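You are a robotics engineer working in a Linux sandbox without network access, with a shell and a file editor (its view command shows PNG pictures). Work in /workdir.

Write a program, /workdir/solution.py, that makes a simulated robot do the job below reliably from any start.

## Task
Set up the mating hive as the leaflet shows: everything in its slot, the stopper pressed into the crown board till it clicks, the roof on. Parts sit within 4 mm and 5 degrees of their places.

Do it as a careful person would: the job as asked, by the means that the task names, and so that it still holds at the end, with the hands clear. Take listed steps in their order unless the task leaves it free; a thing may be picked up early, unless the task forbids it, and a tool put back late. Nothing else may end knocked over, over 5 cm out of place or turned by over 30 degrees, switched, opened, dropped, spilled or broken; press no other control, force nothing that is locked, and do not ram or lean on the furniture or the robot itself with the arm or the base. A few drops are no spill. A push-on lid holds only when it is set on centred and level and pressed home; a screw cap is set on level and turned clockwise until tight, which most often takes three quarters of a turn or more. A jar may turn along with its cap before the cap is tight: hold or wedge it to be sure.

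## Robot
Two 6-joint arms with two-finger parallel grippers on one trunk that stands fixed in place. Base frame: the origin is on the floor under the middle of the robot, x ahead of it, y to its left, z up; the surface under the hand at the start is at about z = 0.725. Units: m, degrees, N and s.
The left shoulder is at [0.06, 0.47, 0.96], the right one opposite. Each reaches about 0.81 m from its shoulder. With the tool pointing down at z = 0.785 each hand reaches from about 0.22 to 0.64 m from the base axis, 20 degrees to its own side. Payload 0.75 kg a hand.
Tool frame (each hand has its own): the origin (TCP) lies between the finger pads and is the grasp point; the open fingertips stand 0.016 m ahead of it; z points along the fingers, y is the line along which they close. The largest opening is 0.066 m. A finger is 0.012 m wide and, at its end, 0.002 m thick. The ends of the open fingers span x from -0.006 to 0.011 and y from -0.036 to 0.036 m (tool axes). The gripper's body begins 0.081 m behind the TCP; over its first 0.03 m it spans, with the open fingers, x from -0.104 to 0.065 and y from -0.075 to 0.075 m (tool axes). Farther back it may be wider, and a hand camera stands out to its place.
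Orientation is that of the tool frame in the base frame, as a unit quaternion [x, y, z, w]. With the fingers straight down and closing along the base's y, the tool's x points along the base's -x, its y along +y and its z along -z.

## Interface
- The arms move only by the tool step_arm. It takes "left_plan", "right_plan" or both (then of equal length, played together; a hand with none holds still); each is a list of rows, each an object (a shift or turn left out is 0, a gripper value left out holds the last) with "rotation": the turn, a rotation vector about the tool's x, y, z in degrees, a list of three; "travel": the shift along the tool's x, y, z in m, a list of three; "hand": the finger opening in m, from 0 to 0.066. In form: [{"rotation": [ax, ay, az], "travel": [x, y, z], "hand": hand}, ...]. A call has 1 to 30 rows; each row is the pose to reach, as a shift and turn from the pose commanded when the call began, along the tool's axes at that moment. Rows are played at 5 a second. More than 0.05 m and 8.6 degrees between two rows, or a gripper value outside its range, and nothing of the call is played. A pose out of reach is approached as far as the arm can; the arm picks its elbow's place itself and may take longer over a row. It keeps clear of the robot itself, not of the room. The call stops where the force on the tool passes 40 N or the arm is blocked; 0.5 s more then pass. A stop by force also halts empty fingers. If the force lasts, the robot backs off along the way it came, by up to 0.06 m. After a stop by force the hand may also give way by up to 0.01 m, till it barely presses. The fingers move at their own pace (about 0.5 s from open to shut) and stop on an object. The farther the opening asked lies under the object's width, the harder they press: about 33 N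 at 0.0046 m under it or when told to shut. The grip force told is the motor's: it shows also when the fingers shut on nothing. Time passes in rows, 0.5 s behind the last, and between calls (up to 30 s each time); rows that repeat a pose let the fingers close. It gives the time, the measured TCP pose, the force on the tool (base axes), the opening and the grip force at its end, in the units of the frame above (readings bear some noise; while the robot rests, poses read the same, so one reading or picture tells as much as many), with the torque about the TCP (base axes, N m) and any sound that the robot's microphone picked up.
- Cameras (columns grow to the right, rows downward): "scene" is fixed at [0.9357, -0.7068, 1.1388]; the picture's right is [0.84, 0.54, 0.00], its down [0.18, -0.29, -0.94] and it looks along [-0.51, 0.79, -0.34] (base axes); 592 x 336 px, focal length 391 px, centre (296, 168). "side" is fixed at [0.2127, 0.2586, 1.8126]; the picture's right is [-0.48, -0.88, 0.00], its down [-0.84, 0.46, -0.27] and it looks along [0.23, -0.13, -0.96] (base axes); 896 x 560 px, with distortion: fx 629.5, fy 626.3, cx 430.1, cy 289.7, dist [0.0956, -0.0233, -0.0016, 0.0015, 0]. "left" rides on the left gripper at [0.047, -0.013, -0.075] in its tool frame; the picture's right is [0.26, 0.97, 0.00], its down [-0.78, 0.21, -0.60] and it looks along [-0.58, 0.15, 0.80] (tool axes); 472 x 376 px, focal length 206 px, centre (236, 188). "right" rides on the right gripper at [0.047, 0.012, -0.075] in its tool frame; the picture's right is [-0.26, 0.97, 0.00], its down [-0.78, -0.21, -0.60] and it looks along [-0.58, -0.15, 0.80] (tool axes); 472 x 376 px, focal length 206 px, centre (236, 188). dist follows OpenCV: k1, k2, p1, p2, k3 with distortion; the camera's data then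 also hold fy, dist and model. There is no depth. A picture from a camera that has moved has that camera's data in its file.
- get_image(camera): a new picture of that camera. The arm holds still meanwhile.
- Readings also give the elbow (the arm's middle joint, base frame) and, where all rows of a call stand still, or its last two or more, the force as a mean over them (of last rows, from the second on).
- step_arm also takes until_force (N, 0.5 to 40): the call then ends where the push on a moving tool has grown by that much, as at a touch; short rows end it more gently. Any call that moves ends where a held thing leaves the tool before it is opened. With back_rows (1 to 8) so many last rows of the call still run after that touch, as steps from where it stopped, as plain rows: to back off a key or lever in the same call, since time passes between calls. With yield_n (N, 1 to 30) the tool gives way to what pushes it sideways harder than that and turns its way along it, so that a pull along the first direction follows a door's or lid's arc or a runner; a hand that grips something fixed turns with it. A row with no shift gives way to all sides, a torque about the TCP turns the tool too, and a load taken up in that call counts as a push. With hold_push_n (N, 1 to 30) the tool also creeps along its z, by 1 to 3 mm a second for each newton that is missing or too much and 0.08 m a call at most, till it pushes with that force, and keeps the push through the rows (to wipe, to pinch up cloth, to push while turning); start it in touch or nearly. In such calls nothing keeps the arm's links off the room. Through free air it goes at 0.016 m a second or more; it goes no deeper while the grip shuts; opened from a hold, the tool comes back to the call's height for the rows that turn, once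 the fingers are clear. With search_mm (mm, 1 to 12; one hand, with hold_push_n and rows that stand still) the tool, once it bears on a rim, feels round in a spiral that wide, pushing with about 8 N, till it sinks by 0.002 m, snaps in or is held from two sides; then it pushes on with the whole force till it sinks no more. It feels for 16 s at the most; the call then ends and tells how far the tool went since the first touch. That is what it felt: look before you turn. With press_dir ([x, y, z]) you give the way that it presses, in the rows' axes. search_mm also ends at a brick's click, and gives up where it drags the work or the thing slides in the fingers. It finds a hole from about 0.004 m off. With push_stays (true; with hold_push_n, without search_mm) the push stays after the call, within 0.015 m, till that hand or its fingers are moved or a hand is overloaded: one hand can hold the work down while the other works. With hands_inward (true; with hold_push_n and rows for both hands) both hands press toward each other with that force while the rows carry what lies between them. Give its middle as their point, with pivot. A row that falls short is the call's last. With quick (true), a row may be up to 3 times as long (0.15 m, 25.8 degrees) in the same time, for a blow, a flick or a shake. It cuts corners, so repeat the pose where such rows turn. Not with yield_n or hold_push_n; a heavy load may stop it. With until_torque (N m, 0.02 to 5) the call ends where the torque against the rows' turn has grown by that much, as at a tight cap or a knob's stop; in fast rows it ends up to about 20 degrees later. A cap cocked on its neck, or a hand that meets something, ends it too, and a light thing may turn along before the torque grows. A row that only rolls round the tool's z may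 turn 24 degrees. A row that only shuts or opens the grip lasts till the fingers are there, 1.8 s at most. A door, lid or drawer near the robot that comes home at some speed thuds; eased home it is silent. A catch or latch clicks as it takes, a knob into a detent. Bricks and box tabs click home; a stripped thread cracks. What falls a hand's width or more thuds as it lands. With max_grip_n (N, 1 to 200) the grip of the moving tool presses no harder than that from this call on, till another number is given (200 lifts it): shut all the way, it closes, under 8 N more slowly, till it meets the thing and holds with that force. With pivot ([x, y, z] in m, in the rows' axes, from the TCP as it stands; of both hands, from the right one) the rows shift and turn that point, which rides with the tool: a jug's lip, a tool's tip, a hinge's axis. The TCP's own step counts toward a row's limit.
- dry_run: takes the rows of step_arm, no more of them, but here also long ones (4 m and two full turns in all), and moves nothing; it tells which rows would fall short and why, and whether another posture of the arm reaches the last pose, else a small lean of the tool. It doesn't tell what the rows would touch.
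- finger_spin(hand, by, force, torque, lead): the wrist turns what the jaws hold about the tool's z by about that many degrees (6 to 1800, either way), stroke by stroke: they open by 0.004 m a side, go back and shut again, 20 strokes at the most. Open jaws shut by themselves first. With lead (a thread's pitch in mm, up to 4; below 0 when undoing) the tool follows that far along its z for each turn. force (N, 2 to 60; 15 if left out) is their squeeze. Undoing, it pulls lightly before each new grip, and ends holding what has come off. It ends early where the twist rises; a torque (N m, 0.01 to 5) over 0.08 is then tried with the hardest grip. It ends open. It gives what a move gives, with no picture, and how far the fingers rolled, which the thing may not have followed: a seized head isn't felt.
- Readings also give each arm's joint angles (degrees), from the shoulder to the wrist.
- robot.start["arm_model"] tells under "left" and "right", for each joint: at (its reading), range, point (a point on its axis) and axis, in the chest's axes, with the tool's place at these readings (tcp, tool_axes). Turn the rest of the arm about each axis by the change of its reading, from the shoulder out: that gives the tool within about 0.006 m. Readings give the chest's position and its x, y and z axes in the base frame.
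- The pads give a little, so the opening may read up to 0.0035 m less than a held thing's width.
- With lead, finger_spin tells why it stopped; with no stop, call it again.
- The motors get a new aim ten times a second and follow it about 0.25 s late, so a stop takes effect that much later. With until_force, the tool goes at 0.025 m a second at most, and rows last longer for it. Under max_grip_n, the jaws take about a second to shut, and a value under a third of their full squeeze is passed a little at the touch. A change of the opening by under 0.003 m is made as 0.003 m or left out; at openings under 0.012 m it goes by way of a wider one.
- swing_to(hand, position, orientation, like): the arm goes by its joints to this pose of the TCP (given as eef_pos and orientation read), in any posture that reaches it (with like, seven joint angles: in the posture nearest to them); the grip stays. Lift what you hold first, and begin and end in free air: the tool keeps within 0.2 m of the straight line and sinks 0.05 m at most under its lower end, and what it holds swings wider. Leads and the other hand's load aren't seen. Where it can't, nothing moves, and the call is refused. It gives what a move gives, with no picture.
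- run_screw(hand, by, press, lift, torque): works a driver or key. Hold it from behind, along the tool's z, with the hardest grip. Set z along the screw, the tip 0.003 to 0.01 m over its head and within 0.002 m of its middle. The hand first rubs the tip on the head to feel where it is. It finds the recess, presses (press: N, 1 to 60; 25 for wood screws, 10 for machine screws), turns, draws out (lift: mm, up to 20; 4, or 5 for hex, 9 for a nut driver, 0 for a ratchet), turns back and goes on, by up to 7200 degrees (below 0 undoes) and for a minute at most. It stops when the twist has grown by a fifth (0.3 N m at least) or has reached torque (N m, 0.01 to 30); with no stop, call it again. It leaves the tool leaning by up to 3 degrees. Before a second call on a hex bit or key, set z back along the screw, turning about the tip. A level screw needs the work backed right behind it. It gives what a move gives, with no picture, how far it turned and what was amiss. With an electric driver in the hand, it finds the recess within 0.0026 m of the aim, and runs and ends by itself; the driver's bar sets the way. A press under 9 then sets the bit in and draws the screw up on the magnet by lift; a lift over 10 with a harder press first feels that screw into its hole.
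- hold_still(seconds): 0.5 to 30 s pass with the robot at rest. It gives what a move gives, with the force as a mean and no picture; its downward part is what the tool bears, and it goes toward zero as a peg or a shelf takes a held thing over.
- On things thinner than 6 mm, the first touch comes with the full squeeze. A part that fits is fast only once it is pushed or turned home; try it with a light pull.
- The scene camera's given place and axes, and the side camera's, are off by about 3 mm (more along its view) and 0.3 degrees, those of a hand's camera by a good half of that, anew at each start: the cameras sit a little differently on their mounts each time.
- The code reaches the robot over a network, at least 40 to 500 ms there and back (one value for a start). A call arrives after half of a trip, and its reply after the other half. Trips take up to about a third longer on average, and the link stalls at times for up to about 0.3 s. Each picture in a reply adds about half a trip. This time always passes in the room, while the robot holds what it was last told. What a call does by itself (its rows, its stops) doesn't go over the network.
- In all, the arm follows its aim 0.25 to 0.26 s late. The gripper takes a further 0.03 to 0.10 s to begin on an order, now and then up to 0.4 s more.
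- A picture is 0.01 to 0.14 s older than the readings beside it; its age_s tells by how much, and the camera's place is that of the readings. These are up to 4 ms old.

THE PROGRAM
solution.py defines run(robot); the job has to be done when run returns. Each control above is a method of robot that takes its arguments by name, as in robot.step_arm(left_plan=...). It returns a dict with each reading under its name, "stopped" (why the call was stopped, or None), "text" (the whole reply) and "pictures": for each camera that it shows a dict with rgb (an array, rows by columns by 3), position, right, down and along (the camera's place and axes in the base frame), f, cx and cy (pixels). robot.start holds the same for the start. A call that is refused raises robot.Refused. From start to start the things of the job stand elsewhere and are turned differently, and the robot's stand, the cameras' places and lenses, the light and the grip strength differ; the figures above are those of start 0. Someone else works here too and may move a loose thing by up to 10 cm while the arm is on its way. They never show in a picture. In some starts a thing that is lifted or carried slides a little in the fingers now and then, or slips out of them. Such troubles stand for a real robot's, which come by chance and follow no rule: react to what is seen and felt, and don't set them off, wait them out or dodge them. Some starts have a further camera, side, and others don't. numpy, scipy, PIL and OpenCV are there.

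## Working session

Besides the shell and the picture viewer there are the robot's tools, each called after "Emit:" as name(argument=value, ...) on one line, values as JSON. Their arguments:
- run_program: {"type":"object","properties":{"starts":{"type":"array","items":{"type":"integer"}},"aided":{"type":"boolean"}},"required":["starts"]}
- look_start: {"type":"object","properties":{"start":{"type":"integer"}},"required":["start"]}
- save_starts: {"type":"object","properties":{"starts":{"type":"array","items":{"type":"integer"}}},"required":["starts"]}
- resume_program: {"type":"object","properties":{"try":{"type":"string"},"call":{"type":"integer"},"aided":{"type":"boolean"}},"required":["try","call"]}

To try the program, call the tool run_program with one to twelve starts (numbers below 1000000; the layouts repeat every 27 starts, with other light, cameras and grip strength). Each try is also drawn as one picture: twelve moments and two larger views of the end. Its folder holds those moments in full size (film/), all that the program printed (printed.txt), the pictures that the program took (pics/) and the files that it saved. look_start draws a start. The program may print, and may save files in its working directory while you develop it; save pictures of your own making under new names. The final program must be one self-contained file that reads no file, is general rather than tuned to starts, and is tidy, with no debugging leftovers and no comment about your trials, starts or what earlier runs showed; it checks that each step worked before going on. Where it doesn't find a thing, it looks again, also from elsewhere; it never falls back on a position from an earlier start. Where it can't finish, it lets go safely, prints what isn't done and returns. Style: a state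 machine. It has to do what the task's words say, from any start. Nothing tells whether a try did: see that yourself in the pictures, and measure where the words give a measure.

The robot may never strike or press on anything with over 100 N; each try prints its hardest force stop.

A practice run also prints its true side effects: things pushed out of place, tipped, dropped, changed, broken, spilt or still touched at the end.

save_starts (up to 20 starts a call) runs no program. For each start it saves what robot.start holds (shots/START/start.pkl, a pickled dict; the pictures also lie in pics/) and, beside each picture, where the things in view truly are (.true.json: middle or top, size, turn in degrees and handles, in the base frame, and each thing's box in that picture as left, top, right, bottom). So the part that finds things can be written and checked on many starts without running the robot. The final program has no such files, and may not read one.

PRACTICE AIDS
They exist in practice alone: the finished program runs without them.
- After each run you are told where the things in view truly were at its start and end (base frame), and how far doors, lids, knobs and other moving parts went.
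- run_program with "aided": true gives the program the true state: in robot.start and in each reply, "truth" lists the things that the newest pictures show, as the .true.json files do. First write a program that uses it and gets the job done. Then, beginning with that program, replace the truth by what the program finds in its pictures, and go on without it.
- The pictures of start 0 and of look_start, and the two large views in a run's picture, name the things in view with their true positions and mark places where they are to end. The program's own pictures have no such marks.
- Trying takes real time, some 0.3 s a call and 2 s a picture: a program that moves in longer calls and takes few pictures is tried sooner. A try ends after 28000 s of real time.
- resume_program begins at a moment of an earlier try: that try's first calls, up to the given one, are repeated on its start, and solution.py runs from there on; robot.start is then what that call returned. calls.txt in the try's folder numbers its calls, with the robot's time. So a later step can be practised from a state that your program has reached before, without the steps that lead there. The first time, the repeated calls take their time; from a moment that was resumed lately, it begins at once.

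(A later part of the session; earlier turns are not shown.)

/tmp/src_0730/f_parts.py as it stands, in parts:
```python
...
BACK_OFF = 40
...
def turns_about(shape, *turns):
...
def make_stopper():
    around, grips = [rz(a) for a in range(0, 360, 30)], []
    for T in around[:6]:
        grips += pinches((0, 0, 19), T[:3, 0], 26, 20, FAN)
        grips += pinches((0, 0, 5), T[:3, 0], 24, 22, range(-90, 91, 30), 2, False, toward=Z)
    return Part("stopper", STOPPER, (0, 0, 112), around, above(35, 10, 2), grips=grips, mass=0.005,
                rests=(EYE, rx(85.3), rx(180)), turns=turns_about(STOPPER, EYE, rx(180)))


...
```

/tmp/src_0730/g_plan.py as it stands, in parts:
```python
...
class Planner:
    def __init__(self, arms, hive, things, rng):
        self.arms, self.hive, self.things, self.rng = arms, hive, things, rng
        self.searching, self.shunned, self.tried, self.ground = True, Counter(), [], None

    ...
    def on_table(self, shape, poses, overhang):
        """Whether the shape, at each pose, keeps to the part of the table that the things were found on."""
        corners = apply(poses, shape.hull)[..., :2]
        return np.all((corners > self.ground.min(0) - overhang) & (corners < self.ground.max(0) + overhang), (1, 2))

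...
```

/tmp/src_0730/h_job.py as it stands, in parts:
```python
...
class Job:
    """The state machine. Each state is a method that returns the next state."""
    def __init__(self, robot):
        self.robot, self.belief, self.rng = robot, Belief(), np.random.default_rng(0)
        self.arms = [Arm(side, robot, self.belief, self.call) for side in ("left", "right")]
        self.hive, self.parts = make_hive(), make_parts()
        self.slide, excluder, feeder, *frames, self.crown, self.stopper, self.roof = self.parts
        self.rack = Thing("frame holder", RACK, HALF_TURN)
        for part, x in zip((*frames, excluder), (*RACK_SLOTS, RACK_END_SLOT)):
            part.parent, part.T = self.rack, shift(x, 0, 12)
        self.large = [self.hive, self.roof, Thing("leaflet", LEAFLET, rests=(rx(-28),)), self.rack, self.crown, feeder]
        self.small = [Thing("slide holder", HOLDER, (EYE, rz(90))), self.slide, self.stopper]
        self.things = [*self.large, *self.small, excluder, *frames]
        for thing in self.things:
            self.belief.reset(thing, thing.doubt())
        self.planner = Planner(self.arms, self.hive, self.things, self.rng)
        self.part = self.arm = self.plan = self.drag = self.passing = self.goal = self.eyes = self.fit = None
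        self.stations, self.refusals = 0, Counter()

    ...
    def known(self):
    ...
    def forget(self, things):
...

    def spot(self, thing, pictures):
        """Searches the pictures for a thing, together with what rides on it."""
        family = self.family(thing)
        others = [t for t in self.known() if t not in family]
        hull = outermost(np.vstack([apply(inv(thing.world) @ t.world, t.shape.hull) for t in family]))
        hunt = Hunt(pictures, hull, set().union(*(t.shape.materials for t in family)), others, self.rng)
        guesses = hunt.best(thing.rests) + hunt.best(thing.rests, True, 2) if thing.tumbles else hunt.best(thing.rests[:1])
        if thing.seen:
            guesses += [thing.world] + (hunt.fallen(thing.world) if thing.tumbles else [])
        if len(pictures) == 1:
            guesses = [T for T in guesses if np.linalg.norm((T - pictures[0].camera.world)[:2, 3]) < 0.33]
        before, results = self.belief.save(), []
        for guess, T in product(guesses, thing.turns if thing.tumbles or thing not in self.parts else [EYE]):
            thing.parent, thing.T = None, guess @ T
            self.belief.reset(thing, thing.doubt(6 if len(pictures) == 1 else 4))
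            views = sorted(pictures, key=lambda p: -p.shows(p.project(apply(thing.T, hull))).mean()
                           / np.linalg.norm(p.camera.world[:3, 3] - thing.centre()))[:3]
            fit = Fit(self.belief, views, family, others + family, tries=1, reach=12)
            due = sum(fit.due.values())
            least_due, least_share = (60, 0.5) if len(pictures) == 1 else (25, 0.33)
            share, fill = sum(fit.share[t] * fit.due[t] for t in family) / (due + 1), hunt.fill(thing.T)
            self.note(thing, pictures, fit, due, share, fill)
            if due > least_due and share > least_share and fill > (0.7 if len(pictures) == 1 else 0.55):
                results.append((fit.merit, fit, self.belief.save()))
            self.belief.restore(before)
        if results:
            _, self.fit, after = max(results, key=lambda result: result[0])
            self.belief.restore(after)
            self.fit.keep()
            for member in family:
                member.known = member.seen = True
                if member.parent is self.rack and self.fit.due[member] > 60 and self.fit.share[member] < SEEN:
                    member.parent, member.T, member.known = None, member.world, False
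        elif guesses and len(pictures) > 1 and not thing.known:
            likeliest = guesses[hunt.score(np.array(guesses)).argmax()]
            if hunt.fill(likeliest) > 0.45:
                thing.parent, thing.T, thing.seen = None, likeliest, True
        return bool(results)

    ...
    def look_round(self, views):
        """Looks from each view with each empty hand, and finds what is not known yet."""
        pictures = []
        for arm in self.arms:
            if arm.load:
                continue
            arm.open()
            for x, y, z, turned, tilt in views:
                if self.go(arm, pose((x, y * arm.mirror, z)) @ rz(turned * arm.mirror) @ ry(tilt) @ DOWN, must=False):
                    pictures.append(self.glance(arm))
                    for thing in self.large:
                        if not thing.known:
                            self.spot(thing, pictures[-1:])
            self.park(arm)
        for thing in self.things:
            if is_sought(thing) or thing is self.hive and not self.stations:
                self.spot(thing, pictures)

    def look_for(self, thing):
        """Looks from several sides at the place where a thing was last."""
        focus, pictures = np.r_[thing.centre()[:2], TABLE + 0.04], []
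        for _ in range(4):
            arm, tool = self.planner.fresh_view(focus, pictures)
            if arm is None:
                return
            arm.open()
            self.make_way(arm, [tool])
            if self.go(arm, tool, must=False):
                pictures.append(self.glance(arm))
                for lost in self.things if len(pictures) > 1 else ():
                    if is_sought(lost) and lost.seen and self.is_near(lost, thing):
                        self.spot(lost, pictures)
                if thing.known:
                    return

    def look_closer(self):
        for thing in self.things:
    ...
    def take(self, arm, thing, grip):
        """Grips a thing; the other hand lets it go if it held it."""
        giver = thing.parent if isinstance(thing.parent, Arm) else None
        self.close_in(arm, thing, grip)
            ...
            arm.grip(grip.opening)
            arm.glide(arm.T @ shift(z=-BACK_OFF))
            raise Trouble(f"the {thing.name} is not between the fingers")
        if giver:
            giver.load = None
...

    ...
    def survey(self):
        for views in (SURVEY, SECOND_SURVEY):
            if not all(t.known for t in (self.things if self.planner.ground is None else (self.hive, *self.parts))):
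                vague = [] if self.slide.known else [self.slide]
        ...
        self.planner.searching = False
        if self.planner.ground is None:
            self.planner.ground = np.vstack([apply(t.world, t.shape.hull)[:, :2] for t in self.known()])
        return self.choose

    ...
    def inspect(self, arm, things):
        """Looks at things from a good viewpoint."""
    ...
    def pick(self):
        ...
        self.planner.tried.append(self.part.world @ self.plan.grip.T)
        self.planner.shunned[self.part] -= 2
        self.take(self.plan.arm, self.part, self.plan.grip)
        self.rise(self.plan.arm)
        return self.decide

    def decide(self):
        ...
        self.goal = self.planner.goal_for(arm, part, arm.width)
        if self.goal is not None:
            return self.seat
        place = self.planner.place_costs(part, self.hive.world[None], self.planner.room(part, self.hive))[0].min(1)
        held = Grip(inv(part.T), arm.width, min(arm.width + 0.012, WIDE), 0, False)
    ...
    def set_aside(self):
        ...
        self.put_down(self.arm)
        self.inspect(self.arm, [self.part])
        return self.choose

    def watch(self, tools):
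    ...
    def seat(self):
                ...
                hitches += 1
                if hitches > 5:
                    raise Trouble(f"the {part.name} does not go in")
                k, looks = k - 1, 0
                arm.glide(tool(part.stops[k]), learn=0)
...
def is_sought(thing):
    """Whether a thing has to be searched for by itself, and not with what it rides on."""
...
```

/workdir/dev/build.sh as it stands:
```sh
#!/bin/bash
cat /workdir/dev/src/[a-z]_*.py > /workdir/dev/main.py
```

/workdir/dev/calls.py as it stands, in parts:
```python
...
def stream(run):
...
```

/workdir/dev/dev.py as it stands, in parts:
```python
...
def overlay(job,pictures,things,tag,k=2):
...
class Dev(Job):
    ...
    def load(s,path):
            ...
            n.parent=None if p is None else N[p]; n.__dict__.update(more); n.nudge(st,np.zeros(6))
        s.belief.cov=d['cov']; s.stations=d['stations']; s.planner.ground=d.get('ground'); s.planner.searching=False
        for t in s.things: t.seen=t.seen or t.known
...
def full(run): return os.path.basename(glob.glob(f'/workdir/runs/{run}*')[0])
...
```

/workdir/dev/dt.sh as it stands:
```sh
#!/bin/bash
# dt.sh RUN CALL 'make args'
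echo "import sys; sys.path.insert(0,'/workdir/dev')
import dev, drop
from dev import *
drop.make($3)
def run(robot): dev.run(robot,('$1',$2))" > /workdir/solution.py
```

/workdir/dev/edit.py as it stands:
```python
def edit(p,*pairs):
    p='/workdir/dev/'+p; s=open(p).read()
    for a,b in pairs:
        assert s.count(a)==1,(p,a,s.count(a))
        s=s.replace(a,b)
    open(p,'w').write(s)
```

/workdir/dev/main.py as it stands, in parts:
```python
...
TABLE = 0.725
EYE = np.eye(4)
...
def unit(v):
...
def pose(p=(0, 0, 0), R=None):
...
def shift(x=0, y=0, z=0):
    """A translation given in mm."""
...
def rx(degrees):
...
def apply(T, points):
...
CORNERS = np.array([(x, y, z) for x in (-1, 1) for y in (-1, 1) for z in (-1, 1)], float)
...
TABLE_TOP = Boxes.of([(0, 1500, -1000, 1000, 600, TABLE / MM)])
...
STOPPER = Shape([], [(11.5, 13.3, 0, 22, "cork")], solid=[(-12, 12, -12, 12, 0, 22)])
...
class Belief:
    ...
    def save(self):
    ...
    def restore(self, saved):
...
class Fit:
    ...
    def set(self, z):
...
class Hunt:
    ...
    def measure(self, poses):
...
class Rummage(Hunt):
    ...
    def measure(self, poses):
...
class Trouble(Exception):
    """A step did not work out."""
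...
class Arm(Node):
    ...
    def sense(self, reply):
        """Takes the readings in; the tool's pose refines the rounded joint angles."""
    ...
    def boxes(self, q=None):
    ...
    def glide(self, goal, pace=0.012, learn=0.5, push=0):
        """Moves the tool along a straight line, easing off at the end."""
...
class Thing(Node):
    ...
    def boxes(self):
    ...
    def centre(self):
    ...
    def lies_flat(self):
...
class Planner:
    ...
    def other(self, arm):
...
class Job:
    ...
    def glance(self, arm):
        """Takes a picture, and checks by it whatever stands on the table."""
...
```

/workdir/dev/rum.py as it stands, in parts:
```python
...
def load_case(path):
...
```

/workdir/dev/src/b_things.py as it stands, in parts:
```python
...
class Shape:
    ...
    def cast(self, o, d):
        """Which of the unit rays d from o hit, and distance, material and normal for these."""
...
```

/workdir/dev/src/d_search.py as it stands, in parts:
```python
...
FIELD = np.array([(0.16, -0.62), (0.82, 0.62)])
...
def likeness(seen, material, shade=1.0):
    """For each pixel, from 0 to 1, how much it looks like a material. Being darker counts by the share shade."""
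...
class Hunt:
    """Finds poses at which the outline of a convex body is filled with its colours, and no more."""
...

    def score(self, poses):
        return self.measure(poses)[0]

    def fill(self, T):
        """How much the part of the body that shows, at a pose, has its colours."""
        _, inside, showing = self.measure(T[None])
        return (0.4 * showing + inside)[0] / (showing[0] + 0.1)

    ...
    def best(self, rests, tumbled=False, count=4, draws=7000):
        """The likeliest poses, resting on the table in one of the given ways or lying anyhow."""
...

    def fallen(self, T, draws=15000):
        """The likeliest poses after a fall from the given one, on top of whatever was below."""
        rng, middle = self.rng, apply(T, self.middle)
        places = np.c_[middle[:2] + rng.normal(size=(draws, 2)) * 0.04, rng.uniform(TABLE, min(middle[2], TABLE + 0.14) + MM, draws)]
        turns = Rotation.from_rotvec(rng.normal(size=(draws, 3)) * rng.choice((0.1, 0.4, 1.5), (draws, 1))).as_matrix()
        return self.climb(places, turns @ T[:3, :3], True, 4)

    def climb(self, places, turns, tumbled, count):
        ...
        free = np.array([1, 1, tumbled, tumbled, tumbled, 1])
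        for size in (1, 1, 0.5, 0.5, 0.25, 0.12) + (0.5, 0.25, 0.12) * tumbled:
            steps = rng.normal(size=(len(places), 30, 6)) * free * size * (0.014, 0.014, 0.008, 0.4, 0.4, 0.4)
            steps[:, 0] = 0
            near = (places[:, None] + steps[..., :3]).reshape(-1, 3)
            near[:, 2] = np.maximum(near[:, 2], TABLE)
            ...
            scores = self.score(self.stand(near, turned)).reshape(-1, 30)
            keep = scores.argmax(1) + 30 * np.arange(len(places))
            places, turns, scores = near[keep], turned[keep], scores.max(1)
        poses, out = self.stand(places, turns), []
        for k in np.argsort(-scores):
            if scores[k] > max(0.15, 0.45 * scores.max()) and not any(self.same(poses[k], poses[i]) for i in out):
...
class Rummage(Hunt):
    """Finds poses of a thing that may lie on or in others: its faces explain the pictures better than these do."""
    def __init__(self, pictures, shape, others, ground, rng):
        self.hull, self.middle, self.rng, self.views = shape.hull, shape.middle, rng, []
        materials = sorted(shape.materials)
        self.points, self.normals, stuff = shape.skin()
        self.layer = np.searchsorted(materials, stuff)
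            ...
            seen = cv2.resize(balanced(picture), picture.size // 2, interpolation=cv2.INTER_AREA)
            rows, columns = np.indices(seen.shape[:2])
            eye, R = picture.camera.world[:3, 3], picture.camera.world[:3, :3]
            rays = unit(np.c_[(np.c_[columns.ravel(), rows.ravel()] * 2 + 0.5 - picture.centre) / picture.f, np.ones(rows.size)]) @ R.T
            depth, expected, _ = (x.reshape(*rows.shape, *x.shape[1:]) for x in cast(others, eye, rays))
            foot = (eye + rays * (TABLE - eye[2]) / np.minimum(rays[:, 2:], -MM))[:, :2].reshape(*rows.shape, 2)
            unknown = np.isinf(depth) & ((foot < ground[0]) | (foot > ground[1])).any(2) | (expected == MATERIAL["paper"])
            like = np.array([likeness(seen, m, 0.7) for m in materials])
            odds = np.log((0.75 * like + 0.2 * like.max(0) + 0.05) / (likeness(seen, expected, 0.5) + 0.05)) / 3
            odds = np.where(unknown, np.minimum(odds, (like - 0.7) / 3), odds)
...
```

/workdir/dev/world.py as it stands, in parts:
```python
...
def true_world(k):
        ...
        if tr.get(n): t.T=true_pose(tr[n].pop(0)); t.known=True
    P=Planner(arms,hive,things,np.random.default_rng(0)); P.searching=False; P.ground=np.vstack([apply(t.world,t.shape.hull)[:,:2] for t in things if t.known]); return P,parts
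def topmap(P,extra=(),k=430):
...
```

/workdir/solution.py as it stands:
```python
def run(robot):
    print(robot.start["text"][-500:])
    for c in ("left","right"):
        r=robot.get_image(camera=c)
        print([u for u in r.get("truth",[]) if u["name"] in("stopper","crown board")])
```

```bash
cd /workdir/dev; python3 - <<'E'
from edit import edit
edit('src/d_search.py',
('''        for size in (1, 1, 0.5, 0.5, 0.25, 0.12) + (0.5, 0.25, 0.12) * tumbled:
            steps = rng.normal(size=(len(places), 30, 6)) * free * size * (0.014, 0.014, 0.008, 0.4, 0.4, 0.4)
            steps[:, 0] = 0
''','''        for k, size in enumerate((1, 1, 0.5, 0.5, 0.25, 0.12) + (0.7, 0.5, 0.35, 0.25, 0.25, 0.12) * 2 * tumbled):
            steps = rng.normal(size=(len(places), 30, 6)) * free * size * (0.014, 0.014, 0.008, 0.4, 0.4, 0.4)
            steps[:, 0] = 0
'''),
('''            keep = scores.argmax(1) + 30 * np.arange(len(places))
            places, turns, scores = near[keep], turned[keep], scores.max(1)
''','''            keep = scores.argmax(1) + 30 * np.arange(len(places))
            keep = keep[np.argsort(-scores.max(1))[:max(70 - 6 * k, 14)]]
            places, turns, scores = near[keep], turned[keep], scores.flat[keep]
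'''),
('def fallen(self, T, draws=15000):','def fallen(self, T, draws=30000):'),
('''rng.normal(size=(draws, 2)) * 0.04,''','''rng.normal(size=(draws, 2)) * 0.045,'''),
('''        return self.climb(places, turns @ T[:3, :3], True, 4)''','''        return self.climb(places, turns @ T[:3, :3], True, 3)'''))
edit('src/h_job.py',
('''    def spot(self, thing, pictures):
        """Searches the pictures for a thing, together with what rides on it."""''','''    def spot(self, thing, pictures, guessing=False):
        """Searches the pictures for a thing, together with what rides on it. Guessing, it keeps a likely place if it finds none."""'''),
('''        hunt = Hunt(pictures, hull, set().union(*(t.shape.materials for t in family)), others, self.rng)
        guesses = hunt.best(thing.rests) + hunt.best(thing.rests, True, 2) if thing.tumbles else hunt.best(thing.rests[:1])
        if thing.seen:
            guesses += [thing.world] + (hunt.fallen(thing.world) if thing.tumbles else [])
''','''        if thing.tumbles and len(pictures) > 1:
            hunt = Rummage(pictures, thing.shape, others, self.planner.ground, self.rng)
            guesses = hunt.best(thing.rests, count=3) + hunt.best(thing.rests, True, 2) + (hunt.fallen(thing.world) if thing.seen else [])
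        else:
            hunt = Hunt(pictures, hull, set().union(*(t.shape.materials for t in family)), others, self.rng)
            guesses = hunt.best(thing.rests[:1])
        guesses += [thing.world] * thing.seen
'''),
('''                results.append((fit.merit, fit, self.belief.save()))
            self.belief.restore(before)
        if results:''','''                results.append((fit.merit + 2 * thing.lies_flat(), fit, self.belief.save()))
            self.belief.restore(before)
        if results:'''),
('''        elif guesses and len(pictures) > 1 and not thing.known:''','''        elif guesses and guessing and not thing.known:'''),
('''                self.spot(thing, pictures)

    def look_for''','''                self.spot(thing, pictures, guessing=True)

    def look_for'''),
('''        focus, pictures = np.r_[thing.centre()[:2], TABLE + 0.04], []
        for _ in range(4):
''','''        focus, pictures = thing.centre(), []
        below = cast(self.known(), focus + Z, unit(CORNERS * (0.035, 0.035, 0.4) - Z))[0].min()
        focus[2] = np.clip(focus[2] + 1.02 - below, TABLE + 0.04, max(focus[2], TABLE + 0.04))
        for _ in range(5):
'''),
('''                if thing.known:
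                    return
''','''                if thing.known:
                    return
                thing.tumbles |= len(pictures) > 1 and thing in self.parts and self.planner.ground is not FIELD
'''),
('''(self.things if self.planner.ground is None else (self.hive, *self.parts))''','''(self.things if self.planner.ground is FIELD else (self.hive, *self.parts))'''),
('''        if self.planner.ground is None:
            self.planner.ground = np.vstack([apply(t.world, t.shape.hull)[:, :2] for t in self.known()])
''','''        if self.planner.ground is FIELD:
            corners = np.vstack([apply(t.world, t.shape.hull)[:, :2] for t in self.known()])
            self.planner.ground = np.array([corners.min(0), corners.max(0)])
'''))
edit('src/g_plan.py',
('Counter(), [], None','Counter(), [], FIELD'),
('(corners > self.ground.min(0) - overhang) & (corners < self.ground.max(0) + overhang)','(corners > self.ground[0] - overhang) & (corners < self.ground[1] + overhang)'))
edit('src/d_search.py',('((foot < ground[0]) | (foot > ground[1]))','((foot < ground[0] - 0.04) | (foot > ground[1] + 0.04))'))
edit('dev.py',("s.planner.ground=d.get('ground');","g=d.get('ground'); s.planner.ground=FIELD if g is None or np.array_equal(g,FIELD) else np.array([g.min(0),g.max(0)]);"))
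edit('world.py',("P.ground=np.vstack([apply(t.world,t.shape.hull)[:,:2] for t in things if t.known]);","g=np.vstack([apply(t.world,t.shape.hull)[:,:2] for t in things if t.known]); P.ground=np.array([g.min(0),g.max(0)]);"))
E
./build.sh; cat > t4.py <<'E'
# t4.py [-v] cases : runs spot on saved cases
from rum import *
V='-v' in sys.argv; N=int(os.environ.get('N',2))
for path in [a for a in sys.argv[1:] if a!='-v']:
  for seed in range(N):
    job,thing,pics,u=load_case(path); job.rng=np.random.default_rng(seed)
    if '035' in path: thing.T=pose((.4,.01,.89))
    def err(): return '%s tilt %.0f/%s'%(((thing.centre()-u['centre'])*1000).round(0),math.degrees(math.acos(np.clip(thing.T[2,2],-1,1))),u['tilt']) if u else thing.centre()
    L=[]; job.note=lambda t,p,fit,due,share,fill: L.append((fit.merit,'    %s merit %.1f due %.0f share %.2f fill %.2f'%(err(),fit.merit,due,share,fill),fill))
    t0=time.time(); ok=Job.spot(job,thing,pics)
    print(os.path.basename(path),len(pics),ok,err() if ok else '','%.2f/%.0f'%(job.fit.share[thing],job.fit.due[thing]) if ok else '','%.1fs'%(time.time()-t0))
    if V:
        for l in sorted(L,reverse=True)[:5]: print(l[1])
    if ok: job.robot.n=seed; os.chdir('/tmp'); overlay(job,pics,[thing],'c',1); os.chdir('/workdir/dev')
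E
python3 t4.py -v cases/*
```

```text
034_start7_0497_stoppe.pkl 2 True [ 2. -3. -1.] tilt 0/84 0.48/69 2.7s
    [-0. -3.  0.] tilt 83/84 merit 4.9 due 74 share 0.70 fill 1.08
    [ 2. -3. -1.] tilt 0/84 merit 3.0 due 69 share 0.47 fill 1.03
    [-0. -4.  0.] tilt 98/84 merit 2.5 due 68 share 0.59 fill 1.08
    [ 1. -2. -1.] tilt 180/84 merit 1.4 due 80 share 0.38 fill 0.99
    [ 0. -6. -0.] tilt 127/84 merit -0.2 due 84 share 0.42 fill 1.04
034_start7_0497_stoppe.pkl 2 True [ 2. -3. -1.] tilt 0/84 0.48/69 3.1s
    [ 2. -3. -1.] tilt 0/84 merit 3.1 due 69 share 0.48 fill 1.02
    [ 2. -3.  4.] tilt 91/84 merit 2.6 due 81 share 0.47 fill 1.07
    [ 3. -3.  4.] tilt 95/84 merit 1.9 due 84 share 0.45 fill 1.05
    [ 1. -2. -1.] tilt 180/84 merit 1.5 due 81 share 0.39 fill 1.01
    [ 1. -3.  5.] tilt 93/84 merit 1.2 due 80 share 0.45 fill 1.06
035_start7_0275_fr2.pkl 2 False   6.1s
    [  56.  134. -102.] tilt 171/61 merit -3.8 due 140 share 0.20 fill 0.88
    [  53.  134. -102.] tilt 82/61 merit -4.5 due 129 share 0.18 fill 0.90
    [  55.  131. -100.] tilt 8/61 merit -4.8 due 162 share 0.20 fill 0.83
    [  54.  133. -102.] tilt 99/61 merit -4.8 due 139 share 0.17 fill 0.86
    [  79.  155. -142.] tilt 90/61 merit -5.2 due 91 share 0.07 fill 0.85
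035_start7_0275_fr2.pkl 2 False   6.8s
    [  58.  132. -104.] tilt 178/61 merit -4.5 due 134 share 0.19 fill 0.82
    [  57.  130. -102.] tilt 1/61 merit -4.8 due 150 share 0.21 fill 0.82
    [  55.  131. -104.] tilt 90/61 merit -4.9 due 128 share 0.17 fill 0.91
    [  58.  136. -106.] tilt 173/61 merit -5.0 due 133 share 0.20 fill 0.86
    [  56.  130. -105.] tilt 90/61 merit -5.2 due 129 share 0.16 fill 0.87
035_start7_0277_fr2.pkl 3 False   9.7s
    [ -24. -191. -142.] tilt 90/61 merit -4.6 due 83 share 0.17 fill 0.78
    [ -27. -190. -142.] tilt 90/61 merit -4.7 due 95 share 0.13 fill 0.85
    [ -24. -195. -142.] tilt 90/61 merit -4.8 due 97 share 0.14 fill 0.81
    [ -29. -194. -142.] tilt 90/61 merit -4.9 due 91 share 0.14 fill 0.77
    [ -27. -194. -142.] tilt 90/61 merit -4.9 due 97 share 0.14 fill 0.72
035_start7_0277_fr2.pkl 3 False   8.5s
    [ -27. -189. -142.] tilt 90/61 merit -4.0 due 92 share 0.14 fill 0.87
    [ -31. -193. -142.] tilt 90/61 merit -4.2 due 90 share 0.15 fill 0.73
    [ -27. -194. -142.] tilt 90/61 merit -4.6 due 94 share 0.15 fill 0.72
    [ -21. -193. -142.] tilt 90/61 merit -4.6 due 97 share 0.18 fill 0.72
    [ -23. -191. -142.] tilt 90/61 merit -4.7 due 85 share 0.16 fill 0.79
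035_start7_0279_fr2.pkl 4 True [-1. -2. -1.] tilt 60/61 0.50/815 9.2s
    [-1. -2. -1.] tilt 60/61 merit 27.2 due 815 share 0.50 fill 0.79
    [ 4. -2. -0.] tilt 120/61 merit 8.8 due 809 share 0.47 fill 0.77
    [ 5. -7. -5.] tilt 34/61 merit 5.9 due 806 share 0.36 fill 0.72
    [-2. -8. -2.] tilt 152/61 merit 3.8 due 800 share 0.35 fill 0.72
    [ -27.  237. -107.] tilt 0/61 merit -4.2 due 104 share 0.16 fill 0.85
035_start7_0279_fr2.pkl 4 True [-1. -3. -1.] tilt 60/61 0.49/820 9.8s
    [-1. -3. -1.] tilt 60/61 merit 29.6 due 820 share 0.49 fill 0.77
    [-3. -5. -2.] tilt 61/61 merit 26.0 due 818 share 0.48 fill 0.78
    [ 3. -2.  1.] tilt 120/61 merit 21.7 due 805 share 0.48 fill 0.77
    [ 1. -9. -4.] tilt 117/61 merit 8.5 due 783 share 0.38 fill 0.72
    [ 6. -6. -2.] tilt 149/61 merit 7.1 due 784 share 0.37 fill 0.70
035_start7_0302_fr2.pkl 10 True [2. 1. 0.] tilt 59/58 0.61/430 15.0s
    [2. 1. 0.] tilt 59/58 merit 29.6 due 430 share 0.61 fill 0.75
    [ 1. -0.  4.] tilt 58/58 merit 28.0 due 428 share 0.58 fill 0.73
    [ 6.  0. -1.] tilt 122/58 merit 27.3 due 488 share 0.57 fill 0.70
    [-1. -3. -2.] tilt 143/58 merit 23.6 due 496 share 0.50 fill 0.69
    [3. 0. 2.] tilt 121/58 merit 22.7 due 445 share 0.52 fill 0.74
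035_start7_0302_fr2.pkl 10 True [ 2. -1. -1.] tilt 59/58 0.64/434 14.6s
    [ 2. -1. -1.] tilt 59/58 merit 33.2 due 434 share 0.64 fill 0.76
    [1. 0. 4.] tilt 58/58 merit 29.2 due 434 share 0.58 fill 0.73
    [3. 0. 3.] tilt 121/58 merit 21.7 due 443 share 0.51 fill 0.71
    [4. 1. 0.] tilt 121/58 merit 21.5 due 450 share 0.51 fill 0.75
    [  92. -309.  -92.] tilt 1/58 merit 20.1 due 251 share 0.63 fill 0.70
```

```bash
cd /workdir/dev; cat > t3.py <<'E'
from rum import *
job,thing,pics,u=load_case('cases/035_start7_0302_fr2.pkl'); thing.T=pose((.4,.01,.89)); Job.spot(job,thing,pics); TR=thing.T; print(thing.centre())
for path in sys.argv[1:]:
    job,thing,pics,u=load_case(path); print(path)
    others=[t for t in job.known() if t is not thing]
    H=Rummage(pics,thing.shape,others,job.planner.ground,job.rng); print('true',H.measure(TR[None]).ravel())
    for k in range(3):
      t0=time.time(); G=H.fallen(pose((.4,.01,.89))); print('%.1f'%(time.time()-t0),end=' ')
      for T in G: print(((apply(T,thing.shape.middle)-u['centre'])*1000).round(0),'n %.0f'%math.degrees(math.acos(abs(T[:3,0]@TR[:3,0]))),H.measure(T[None]).ravel(),end='; ')
      print()
E
python3 t3.py cases/035*027*
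```

```text
[0.38 0.03 0.88]
cases/035_start7_0275_fr2.pkl
true [0.54 1.6 ]
0.8 [ -3. -11.  -3.] n 83 [0.71 2.16]; [-3. -5. -8.] n 87 [0.7  2.28]; [  70.  143. -125.] n 75 [0.59 1.12]; 
0.8 [ -5. -11.  -6.] n 71 [0.68 2.15]; [  2. -25. -23.] n 49 [0.65 1.86]; 
0.8 [ 1. -6. -9.] n 78 [0.77 2.2 ]; [ 5. -5. -5.] n 79 [0.69 2.21]; [  66.  135. -102.] n 21 [0.59 0.99]; 
cases/035_start7_0277_fr2.pkl
true [0.95 2.5 ]
1.2 [-11. -32. -25.] n 43 [1.15 2.53]; [-17. -38. -43.] n 54 [1.08 2.46]; [ -4.  -1. -13.] n 76 [0.99 3.25]; 
1.2 [ 3. -4. -4.] n 6 [1.11 2.61]; [-25. -34. -53.] n 35 [1.08 1.91]; [  0. -21. -19.] n 72 [1.05 3.44]; 
1.1 [-10. -30. -33.] n 27 [1.15 2.48]; [-27. -27. -47.] n 51 [1.11 2.09]; 
cases/035_start7_0279_fr2.pkl
true [1.13 3.3 ]
1.4 [-1. -4. -0.] n 5 [1.11 3.15]; [-12. -30. -34.] n 43 [1.1  2.69]; [ 7. -6. -7.] n 75 [1.06 3.64]; 
1.4 [ 3. -4. -3.] n 11 [1.31 3.21]; [ 5. -8.  4.] n 14 [1.16 3.03]; [-27. -33. -49.] n 39 [1.   2.36]; 
1.5 [ 3. -4. -0.] n 8 [1.27 3.15]; [ 0. -5.  3.] n 1 [1.27 3.14]; 
```

```bash
cd /workdir/dev; python3 - <<'E'
from edit import edit
edit('src/d_search.py',
('''        materials = sorted(shape.materials)
''','''        self.solid, self.room = shape.solid, sum((other.boxes() for other in others), TABLE_TOP)
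        materials = sorted(shape.materials)
'''),
('''            rows, columns = np.indices(seen.shape[:2])
''','''            rows, columns = np.indices(seen.shape[:2])
            seen = np.stack([seen, cv2.GaussianBlur(seen, (0, 0), 1.5)])
'''),
('likeness(seen, m, 0.7) for','likeness(seen, m, 0.7).max(0) for'),
('likeness(seen, expected, 0.5) + 0.05','likeness(seen, expected, 0.5).max(0) + 0.05'),
('''    def fill(self, T):
        odds,''','''    def score(self, poses):
        """Less for floating, and for reaching into other things."""
        gaps = self.solid.gaps(poses, self.room, 0.015) if len(poses) < 5000 else 0
        return self.measure(poses)[0] - 12 * len(self.views) * np.maximum(np.abs(gaps) - 0.003, 0)

    def fill(self, T):
        odds,'''))
edit('src/h_job.py',('fit.merit + 2 * thing.lies_flat()','fit.merit'))
E
./build.sh; python3 t3.py cases/035*027*
```

```text
[0.38 0.03 0.88]
cases/035_start7_0275_fr2.pkl
true [0.65 1.6 ]
1.4 [ 6. -2. -7.] n 65 [0.76 2.21]; [  5.  -4. -10.] n 87 [0.75 2.28]; [  73.  139. -104.] n 60 [0.56 1.28]; 
1.3 [ 1. -9. -7.] n 74 [0.77 2.18]; [ -9.   2. -13.] n 74 [0.74 2.18]; 
1.4 [  3.  -4. -11.] n 77 [0.71 2.22]; [ -4. -21. -11.] n 63 [0.7  2.22]; [  54.  128. -101.] n 9 [0.6 1. ]; 
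cases/035_start7_0277_fr2.pkl
true [1.12 2.52]
1.7 [ 2. -4. -2.] n 5 [1.19 2.56]; [  3. -13. -22.] n 88 [1.04 3.44]; 
1.7 [-1. -4. -0.] n 5 [1.19 2.53]; [ -1. -11.  -1.] n 13 [1.1  2.56]; 
1.7 [ -0.  -3. -15.] n 83 [1.13 3.04]; [-16. -27. -19.] n 63 [1.09 3.19]; 
cases/035_start7_0279_fr2.pkl
true [1.32 3.26]
2.1 [-5. -7.  1.] n 4 [1.27 3.16]; [  6.   8. -11.] n 79 [1.27 3.89]; 
1.9 [-3. -6. -0.] n 5 [1.4  3.23]; [  9.  -0. -12.] n 83 [1.23 4.  ]; 
2.1 [ 2. -5. -1.] n 3 [1.37 3.22]; [13.  2. -6.] n 83 [1.25 3.95]; 
```

```bash
cd /workdir/dev; python3 - <<'E'
from edit import edit
edit('src/f_parts.py',
('turns=turns_about(STOPPER, EYE, rx(180)))','turns=turns_about(STOPPER, EYE, rx(180), *(T @ rx(88) for T in around)))'))
edit('src/h_job.py',
('''        for thing in self.things:
            if is_sought(thing) or thing is self.hive and not self.stations:''','''        for thing in sorted(self.things, key=lambda t: t.tumbles):
            if is_sought(thing) or thing is self.hive and not self.stations:'''),
('''                for lost in self.things if len(pictures) > 1 else ():''','''                for lost in sorted(self.things, key=lambda t: t.tumbles) if len(pictures) > 1 else ():'''),
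('''            arm.glide(arm.T @ shift(z=-BACK_OFF))
            raise Trouble(f"the {thing.name} is not between''','''            arm.glide(arm.T @ shift(z=-BACK_OFF))
            self.forget([thing])
            raise Trouble(f"the {thing.name} is not between'''),
('''                if hitches > 5:
''','''                if hitches > 5:
                    self.jams += 1
'''),
('''        if self.goal is not None:
            return self.seat
''','''        if self.jams > 1 and part.stands:
            return self.set_aside
        if self.goal is not None:
            return self.seat
'''),
('''        self.inspect(self.arm, [self.part])
        return self.choose
''','''        if self.jams > 1:
            self.forget([self.part])
            return self.recover
        self.inspect(self.arm, [self.part])
        return self.choose
'''),
('''        self.planner.shunned[self.part] -= 2
''','''        self.planner.shunned[self.part] -= 2
        self.jams = 0
'''),
('self.stations, self.refusals = 0, Counter()','self.stations, self.jams, self.refusals = 0, 0, Counter()'))
E
./build.sh; N=3 python3 t4.py cases/034* cases/035*277*; for r in 027_start42 027_start43 027_start44; do grep "spot\|ALL" ../runs/$r/log.txt | grep -i slide | cut -c1-140; done; cat ../runs/027_start42/solution.py; ls ../runs | grep "^02[67]" | tr '\n' ' '
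```

```text
034_start7_0497_stoppe.pkl 2 True [-0. -3.  0.] tilt 84/84 0.70/72 7.2s
034_start7_0497_stoppe.pkl 2 True [-0. -3. -0.] tilt 84/84 0.72/72 7.2s
034_start7_0497_stoppe.pkl 2 True [-0. -3.  0.] tilt 84/84 0.70/73 7.2s
035_start7_0277_fr2.pkl 3 True [3. 2. 2.] tilt 61/61 0.58/814 9.4s
035_start7_0277_fr2.pkl 3 True [3. 2. 2.] tilt 61/61 0.57/814 8.9s
035_start7_0277_fr2.pkl 3 True [ 2.  1. -1.] tilt 60/61 0.57/815 8.8s
  20    52s spot slide holder 8 True 0.70/250 [ 0.35 -0.3   0.74] 1.6s holder[-6.  1.  0.] y+0 t0/0
  20    52s spot entrance slide 8 True 0.51/179 [ 0.3  -0.45  0.73] 4.4s slide[-6.  2.  3.] y-0 t63/64
  20    52s ALL hive[-6.  2. -0.] y-0 t0/0 roof[-5. -0. -0.] y-0 t0/0 holder[-6.  1.  0.] y-0 t0/0 board[-5. -0.  0.] y-0 t0/0 feeder[-6.  2
  20    50s spot slide holder 8 True 0.72/177 [ 0.31 -0.15  0.74] 1.6s holder[-4. -5.  0.] y-0 t0/0
  20    50s spot entrance slide 8 True 0.60/18 [ 0.26 -0.08  0.73] 3.1s slide[-4. -5.  0.] y-1 t115/64
  20    50s ALL hive[-1. -7.  0.] y-0 t0/0 roof[ 0. -7. -0.] y+0 t0/0 board[ 0. -6.  0.] y+0 t0/0 feeder[-3. -5.  0.] y+0 t0/0 holder[-4. -5
  20    54s spot slide holder 8 True 0.69/164 [ 0.3  -0.3   0.74] 1.5s holder[-5.  2.  0.] y+0 t0/0
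  20    54s spot entrance slide 8 True 0.53/157 [ 0.43 -0.43  0.73] 4.3s slide[-6.  1.  2.] y+1 t63/64
  20    54s ALL hive[-5.  3.  0.] y-0 t0/0 roof[-5.  1. -0.] y+0 t0/0 holder[-5.  1.  0.] y-0 t0/0 board[-5.  2.  0.] y-1 t0/0 holder[-5.  2
import sys; sys.path.insert(0,'/workdir/dev')
import dev
def run(robot): dev.survey(robot)
026_start27 026_start28 026_start29 026_start30 026_start31 026_start32 026_start33 026_start34 026_start35 026_start36 026_start37 026_start38 027_start39 027_start40 027_start41 027_start42 027_start43 027_start44 027_start45 027_start46 
```

```bash
cd /workdir/dev; time (ls ../runs | grep "^02[67]" | xargs -P2 -I{} sh -c 'python3 hs.py {} 20 > /tmp/hs_{}.txt 2>&1'); for r in $(ls ../runs | grep "^02[67]"); do echo "$r new: $(grep 'spot entrance' /tmp/hs_$r.txt | head -1 | cut -c33-140) $(grep -c 'False' /tmp/hs_$r.txt)"; echo "            old: $(grep 'spot entrance' ../runs/$r/log.txt | head -1| cut -c33-140)"; done
```

```text
026_start27 new:  0
            old: 
026_start28 new:  0
            old: 
026_start29 new:  0
            old: 
026_start30 new:  0
            old: 
026_start31 new:  0
            old: 
026_start32 new:  0
            old: 
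026_start33 new:  0
            old: 
026_start34 new:  0
            old: 
026_start35 new:  0
            old: 
026_start36 new:  0
            old: 
026_start37 new:  0
            old: 
026_start38 new:  0
            old: 
027_start39 new:  0
            old: 8 True 0.54/146 [ 0.41 -0.38  0.73] 4.3s slide[-4. -2.  1.] y+1 t64/64
027_start40 new:  0
            old: 8 True 0.51/94 [ 0.27 -0.21  0.72] 3.9s slide[ 1. -1. -8.] y-1 t91/64
027_start41 new:  0
            old: 8 True 0.53/93 [ 0.3  -0.32  0.75] 4.2s slide[-1.  3. -0.] y-0 t110/111
027_start42 new:  0
            old: 8 True 0.51/179 [ 0.3  -0.45  0.73] 4.4s slide[-6.  2.  3.] y-0 t63/64
027_start43 new:  0
            old: 8 True 0.60/18 [ 0.26 -0.08  0.73] 3.1s slide[-4. -5.  0.] y-1 t115/64
027_start44 new:  0
            old: 8 True 0.53/157 [ 0.43 -0.43  0.73] 4.3s slide[-6.  1.  2.] y+1 t63/64
027_start45 new:  0
            old: 8 True 0.48/65 [ 0.3  -0.12  0.73] 3.5s slide[ 3. -3.  1.] y-1 t63/64
027_start46 new:  0
            old: 8 True 0.45/152 [ 0.51 -0.42  0.73] 4.2s slide[-6. -3. -1.] y-0 t65/64
real	1m30.356s
user	2m48.824s
sys	0m4.848s
grep: ../runs/026_start27/log.txt: No such file or directory
grep: ../runs/026_start28/log.txt: No such file or directory
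grep: ../runs/026_start29/log.txt: No such file or directory
grep: ../runs/026_start30/log.txt: No such file or directory
grep: ../runs/026_start31/log.txt: No such file or directory
grep: ../runs/026_start32/log.txt: No such file or directory
grep: ../runs/026_start33/log.txt: No such file or directory
grep: ../runs/026_start34/log.txt: No such file or directory
grep: ../runs/026_start35/log.txt: No such file or directory
grep: ../runs/026_start36/log.txt: No such file or directory
grep: ../runs/026_start37/log.txt: No such file or directory
grep: ../runs/026_start38/log.txt: No such file or directory
```

```bash
cd /workdir/dev; tail -8 /tmp/hs_027_start41.txt | cut -c1-200; ls ../runs/026_start27; cat ../runs/026_start27/solution.py | head -5
```

```text
   3     4s spot crown board 1 True 0.74/101 [0.63 0.27 0.74] 0.6s board[-14.  -4.   0.] y+0 t0/0
   5    10s match l board 0.70/72  0.1s board[-12.  -3.   0.] y-0 t0/0
   5    10s spot hive roof 1 True 0.63/176 [0.35 0.27 0.76] 0.4s roof[-9. -2. -0.] y-0 t0/0
   7    15s match l roof 0.46/88 board 0.75/133  0.2s roof[-7. -3. -0.] y-0 t0/0 board[-7. -5.  0.] y-1 t0/0
diverged at 9: step_arm ['left_plan'] vs get_image ['camera']
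calls.txt
film
film.png
log.pkl
ov
pics
printed.txt
snaps.pkl
solution.py
st
import sys; sys.path.insert(0,'/workdir/dev')
import dev
def run(robot): dev.survey(robot)
```

```bash
cd /workdir/dev; cat > sv.py <<'E'
# sv.py RUN : redo the first survey from a log, whatever the moves were
from dev import *
from calls import stream
name=full(sys.argv[1]); d=f'/tmp/sv_{name}'; os.system(f'rm -rf {d}; mkdir -p {d}'); os.chdir(d)
S=stream(name)
class R:
    start=next(S)[2]; n=0; clock=0; truth=[]; rep=None
    class Refused(Exception): pass
    def get_image(s,camera): return s.rep
r=R(); job=Dev(r); pics=[]; arms={a.name:a for a in job.arms}
for nm,a,rep in S:
    if isinstance(rep,str): continue
    r.n+=1; r.truth=rep.get('truth') or r.truth
    if nm!='get_image':
        for arm in job.arms: arm.sense(rep)
        continue
    r.rep=rep; pics.append(job.glance(arms[a['camera']]))
    for t in job.large:
        if not t.known: job.spot(t,pics[-1:])
    if len(pics)==8 or r.n>24: break
job.go=lambda *a,**k: False
for thing in sorted(job.things,key=lambda t:t.tumbles):
    if is_sought(thing) or thing is job.hive: job.spot(thing,pics,True)
for f in glob.glob('cases/*'): os.system(f'cp {f} /workdir/dev/cases/{name}_{os.path.basename(f)}')
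E
time (ls ../runs | grep "^02[67]" | xargs -P2 -I{} sh -c 'python3 sv.py {} > /tmp/hs_{}.txt 2>&1'); for r in $(ls ../runs | grep "^02[67]"); do echo "$r new: $(grep 'spot entrance' /tmp/hs_$r.txt | head -1 | cut -c33-140) $(grep -c 'False' /tmp/hs_$r.txt)"; done
```

```text
026_start27 new: 8 True 0.34/129 [ 0.64 -0.28  0.72] 9.1s slide[ 2. -1. -5.] y+0 t101/64 0
026_start28 new: 8 True 0.44/80 [ 0.31 -0.17  0.73] 8.4s slide[ 0. -3.  4.] y+0 t65/64 0
026_start29 new: 8 False  [ 0.29 -0.01  0.74] 7.4s  2
026_start30 new: 8 True 0.44/26 [ 0.33 -0.22  0.72] 8.0s slide[  6.  -1. -39.] y-80 t90/35 0
026_start31 new: 8 True 0.64/67 [ 0.24 -0.27  0.73] 7.1s slide[ 5. -1. -3.] y+1 t94/81 0
026_start32 new: 8 False  [ 0.62 -0.03  0.74] 7.7s  1
026_start33 new: 8 True 0.65/93 [ 0.28 -0.36  0.73] 8.7s slide[13. -1.  3.] y+1 t65/64 1
026_start34 new: 8 True 0.47/155 [ 0.39 -0.4   0.73] 8.2s slide[-1. -3.  0.] y+1 t113/64 0
026_start35 new: 8 True 0.61/124 [ 0.26 -0.32  0.73] 8.3s slide[-1. -1.  0.] y+0 t67/64 3
026_start36 new: 8 True 0.44/183 [0.35 0.06 0.73] 8.9s slide[2. 0. 0.] y-2 t65/64 0
026_start37 new: 8 True 0.36/77 [ 0.6  -0.06  0.74] 7.8s slide[15. -1. 11.] y-3 t72/64 0
026_start38 new: 8 True 0.37/107 [ 0.64 -0.03  0.74] 7.8s slide[ 1.  5. 14.] y+1 t74/64 0
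027_start39 new: 8 True 0.54/148 [ 0.41 -0.38  0.73] 9.0s slide[-4. -1.  2.] y-1 t64/64 0
027_start40 new: 8 True 0.50/101 [ 0.26 -0.21  0.74] 8.0s slide[-0.  2. 10.] y+0 t92/64 1
027_start41 new: 8 True 0.53/110 [ 0.3  -0.32  0.74] 8.2s slide[-2.  4. -1.] y+0 t110/111 1
027_start42 new: 8 True 0.50/180 [ 0.31 -0.45  0.73] 8.4s slide[-3.  2.  4.] y-1 t63/64 0
027_start43 new: 8 True 0.45/30 [ 0.26 -0.08  0.74] 7.0s slide[ -1. -10.   9.] y+88 t89/64 0
027_start44 new: 8 True 0.52/158 [ 0.43 -0.43  0.73] 8.6s slide[-5. -1.  2.] y-1 t65/64 1
027_start45 new: 8 True 0.47/68 [ 0.3  -0.12  0.73] 7.7s slide[ 2. -4.  2.] y-1 t63/64 0
027_start46 new: 8 True 0.45/153 [ 0.51 -0.42  0.73] 8.5s slide[-5. -5.  1.] y-0 t65/64 0
real	6m25.477s
user	12m24.027s
sys	0m10.122s
```

```bash
cd /workdir/dev; grep False /tmp/hs_02[67]*.txt | cut -c9-140; grep False ../runs/027*/log.txt | cut -c1-140; for k in 28 29 32; do grep "spot entrance" ../runs/026_start$k/printed.txt | cut -c1-130; done
```

```text
026_start29.txt:  19     0s spot leaflet 8 False  [0.69 0.15 0.86] 1.7s 
026_start29.txt:  19     0s spot entrance slide 8 False  [ 0.29 -0.01  0.74] 7.4s 
026_start32.txt:  19     0s spot entrance slide 8 False  [ 0.62 -0.03  0.74] 7.7s 
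026_start33.txt:  19     0s spot fondant feeder 8 False  [0.8  0.59 0.77] 1.8s 
026_start35.txt:  19     0s spot leaflet 8 False  [0.7  0.12 0.86] 1.8s 
026_start35.txt:  19     0s spot fondant feeder 8 False  [0.64 0.26 0.77] 2.0s 
026_start35.txt:  19     0s spot slide holder 8 False  [ 0.8  -0.39  0.74] 2.4s 
027_start40.txt:  19     0s spot slide holder 8 False  [ 0.79 -0.47  0.74] 2.4s 
027_start41.txt:  19     0s spot slide holder 8 False  [0.61 0.64 0.74] 2.3s 
027_start44.txt:  19     0s spot fondant feeder 8 False  [0.81 0.53 0.77] 1.4s 
../runs/027_start40/log.txt:  20    58s spot slide holder 8 False  [0.   0.   0.02] 1.5s 
../runs/027_start41/log.txt:  20    56s spot slide holder 8 False  [0.   0.   0.02] 1.6s 
../runs/027_start41/log.txt:  20    56s spot queen excluder 8 False  [ 0.56 -0.41  0.79] 1.0s 
../runs/027_start44/log.txt:  20    54s spot leaflet 8 False  [0.   0.   0.15] 1.1s 
../runs/027_start44/log.txt:  20    54s spot fondant feeder 8 False  [0.   0.   0.05] 1.3s 
  20    61s spot entrance slide 8 True 0.45/78 [ 0.31 -0.17  0.73] 3.7s slide[-0. -2.  4.] y-0 t64/64
  20    51s spot entrance slide 8 False  [ 0.   -0.01  0.03] 4.0s 
  20    48s spot entrance slide 8 True 0.39/53 [ 0.62 -0.03  0.73] 4.2s slide[ 2. -1. -1.] y+1 t63/64
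```

```bash
cd /workdir/dev; ./dt.sh 028_start7 247 '(0.40,0.01,0.93),40'
```

```text
(no output)
```

Emit:
resume_program(try="028_start7", call=247, aided=true)

```text
start 7: the program ran to its end; ended at 716 s after 143 calls; force stops 0; side effects: mh frame1 is still touched; picture: runs/039_start7/film.png
truly, at the start (base frame, m): mating hive middle [0.401, 0.02, 0.784], turned 174.0 degrees; fondant feeder middle [0.278, -0.131, 0.773], turned -116.0 degrees; comb frame middle [0.441, -0.148, 0.781], turned -76.0 degrees; comb frame middle [0.451, -0.191, 0.781], turned -76.0 degrees; comb frame middle [0.462, -0.234, 0.781], turned -76.0 degrees; comb frame middle [0.473, -0.276, 0.781], turned -76.0 degrees; queen excluder middle [0.482, -0.315, 0.786], turned -76.0 degrees; entrance slide middle [0.392, -0.393, 0.73], turned 13.0 degrees; crown board middle [0.502, 0.337, 0.736], turned -86.0 degrees; hive roof middle [0.336, 0.306, 0.758], turned -90.0 degrees; stopper middle [0.632, -0.207, 0.736], turned -119.0 degrees; frame holder middle [0.461, -0.229, 0.738], turned -76.0 degrees; slide holder middle [0.31, -0.25, 0.741], turned 0.0 degrees; leaflet middle [0.712, 0.114, 0.858], turned -83.0 degrees
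truly, at the end (base frame, m): mating hive middle [0.403, -0.016, 0.784], turned 175.0 degrees; fondant feeder middle [0.324, -0.019, 0.785], turned -5.0 degrees; comb frame middle [0.418, -0.028, 0.793], turned -5.0 degrees; comb frame middle [0.381, -0.026, 0.797], turned -5.0 degrees; comb frame middle [0.462, -0.234, 0.781], turned -76.0 degrees; comb frame middle [0.473, -0.276, 0.781], turned -76.0 degrees; queen excluder middle [0.356, -0.022, 0.786], turned -5.0 degrees; entrance slide middle [0.449, 0.047, 0.765], turned 175.0 degrees; crown board middle [0.502, 0.337, 0.736], turned -86.0 degrees; hive roof middle [0.336, 0.306, 0.758], turned -90.0 degrees; stopper middle [0.632, -0.207, 0.736], turned -119.0 degrees; frame holder middle [0.461, -0.229, 0.738], turned -76.0 degrees; slide holder middle [0.31, -0.25, 0.741], turned 0.0 degrees; leaflet middle [0.712, 0.114, 0.858], turned -83.0 degrees
Trouble: dropped x1; Trouble: not where it was: comb frame 2 x1; Trouble: the left arm cannot reach there x1; Trouble: the place of the comb frame 2 is out of reach x9; Not done: comb frame 2, comb frame 3, comb frame 4, crown board, stopp x1; Trouble: no free way for the left arm x1 |  390   703s END placed ['slide', 'exclud', 'feeder', 'fr1'] real 191s
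```

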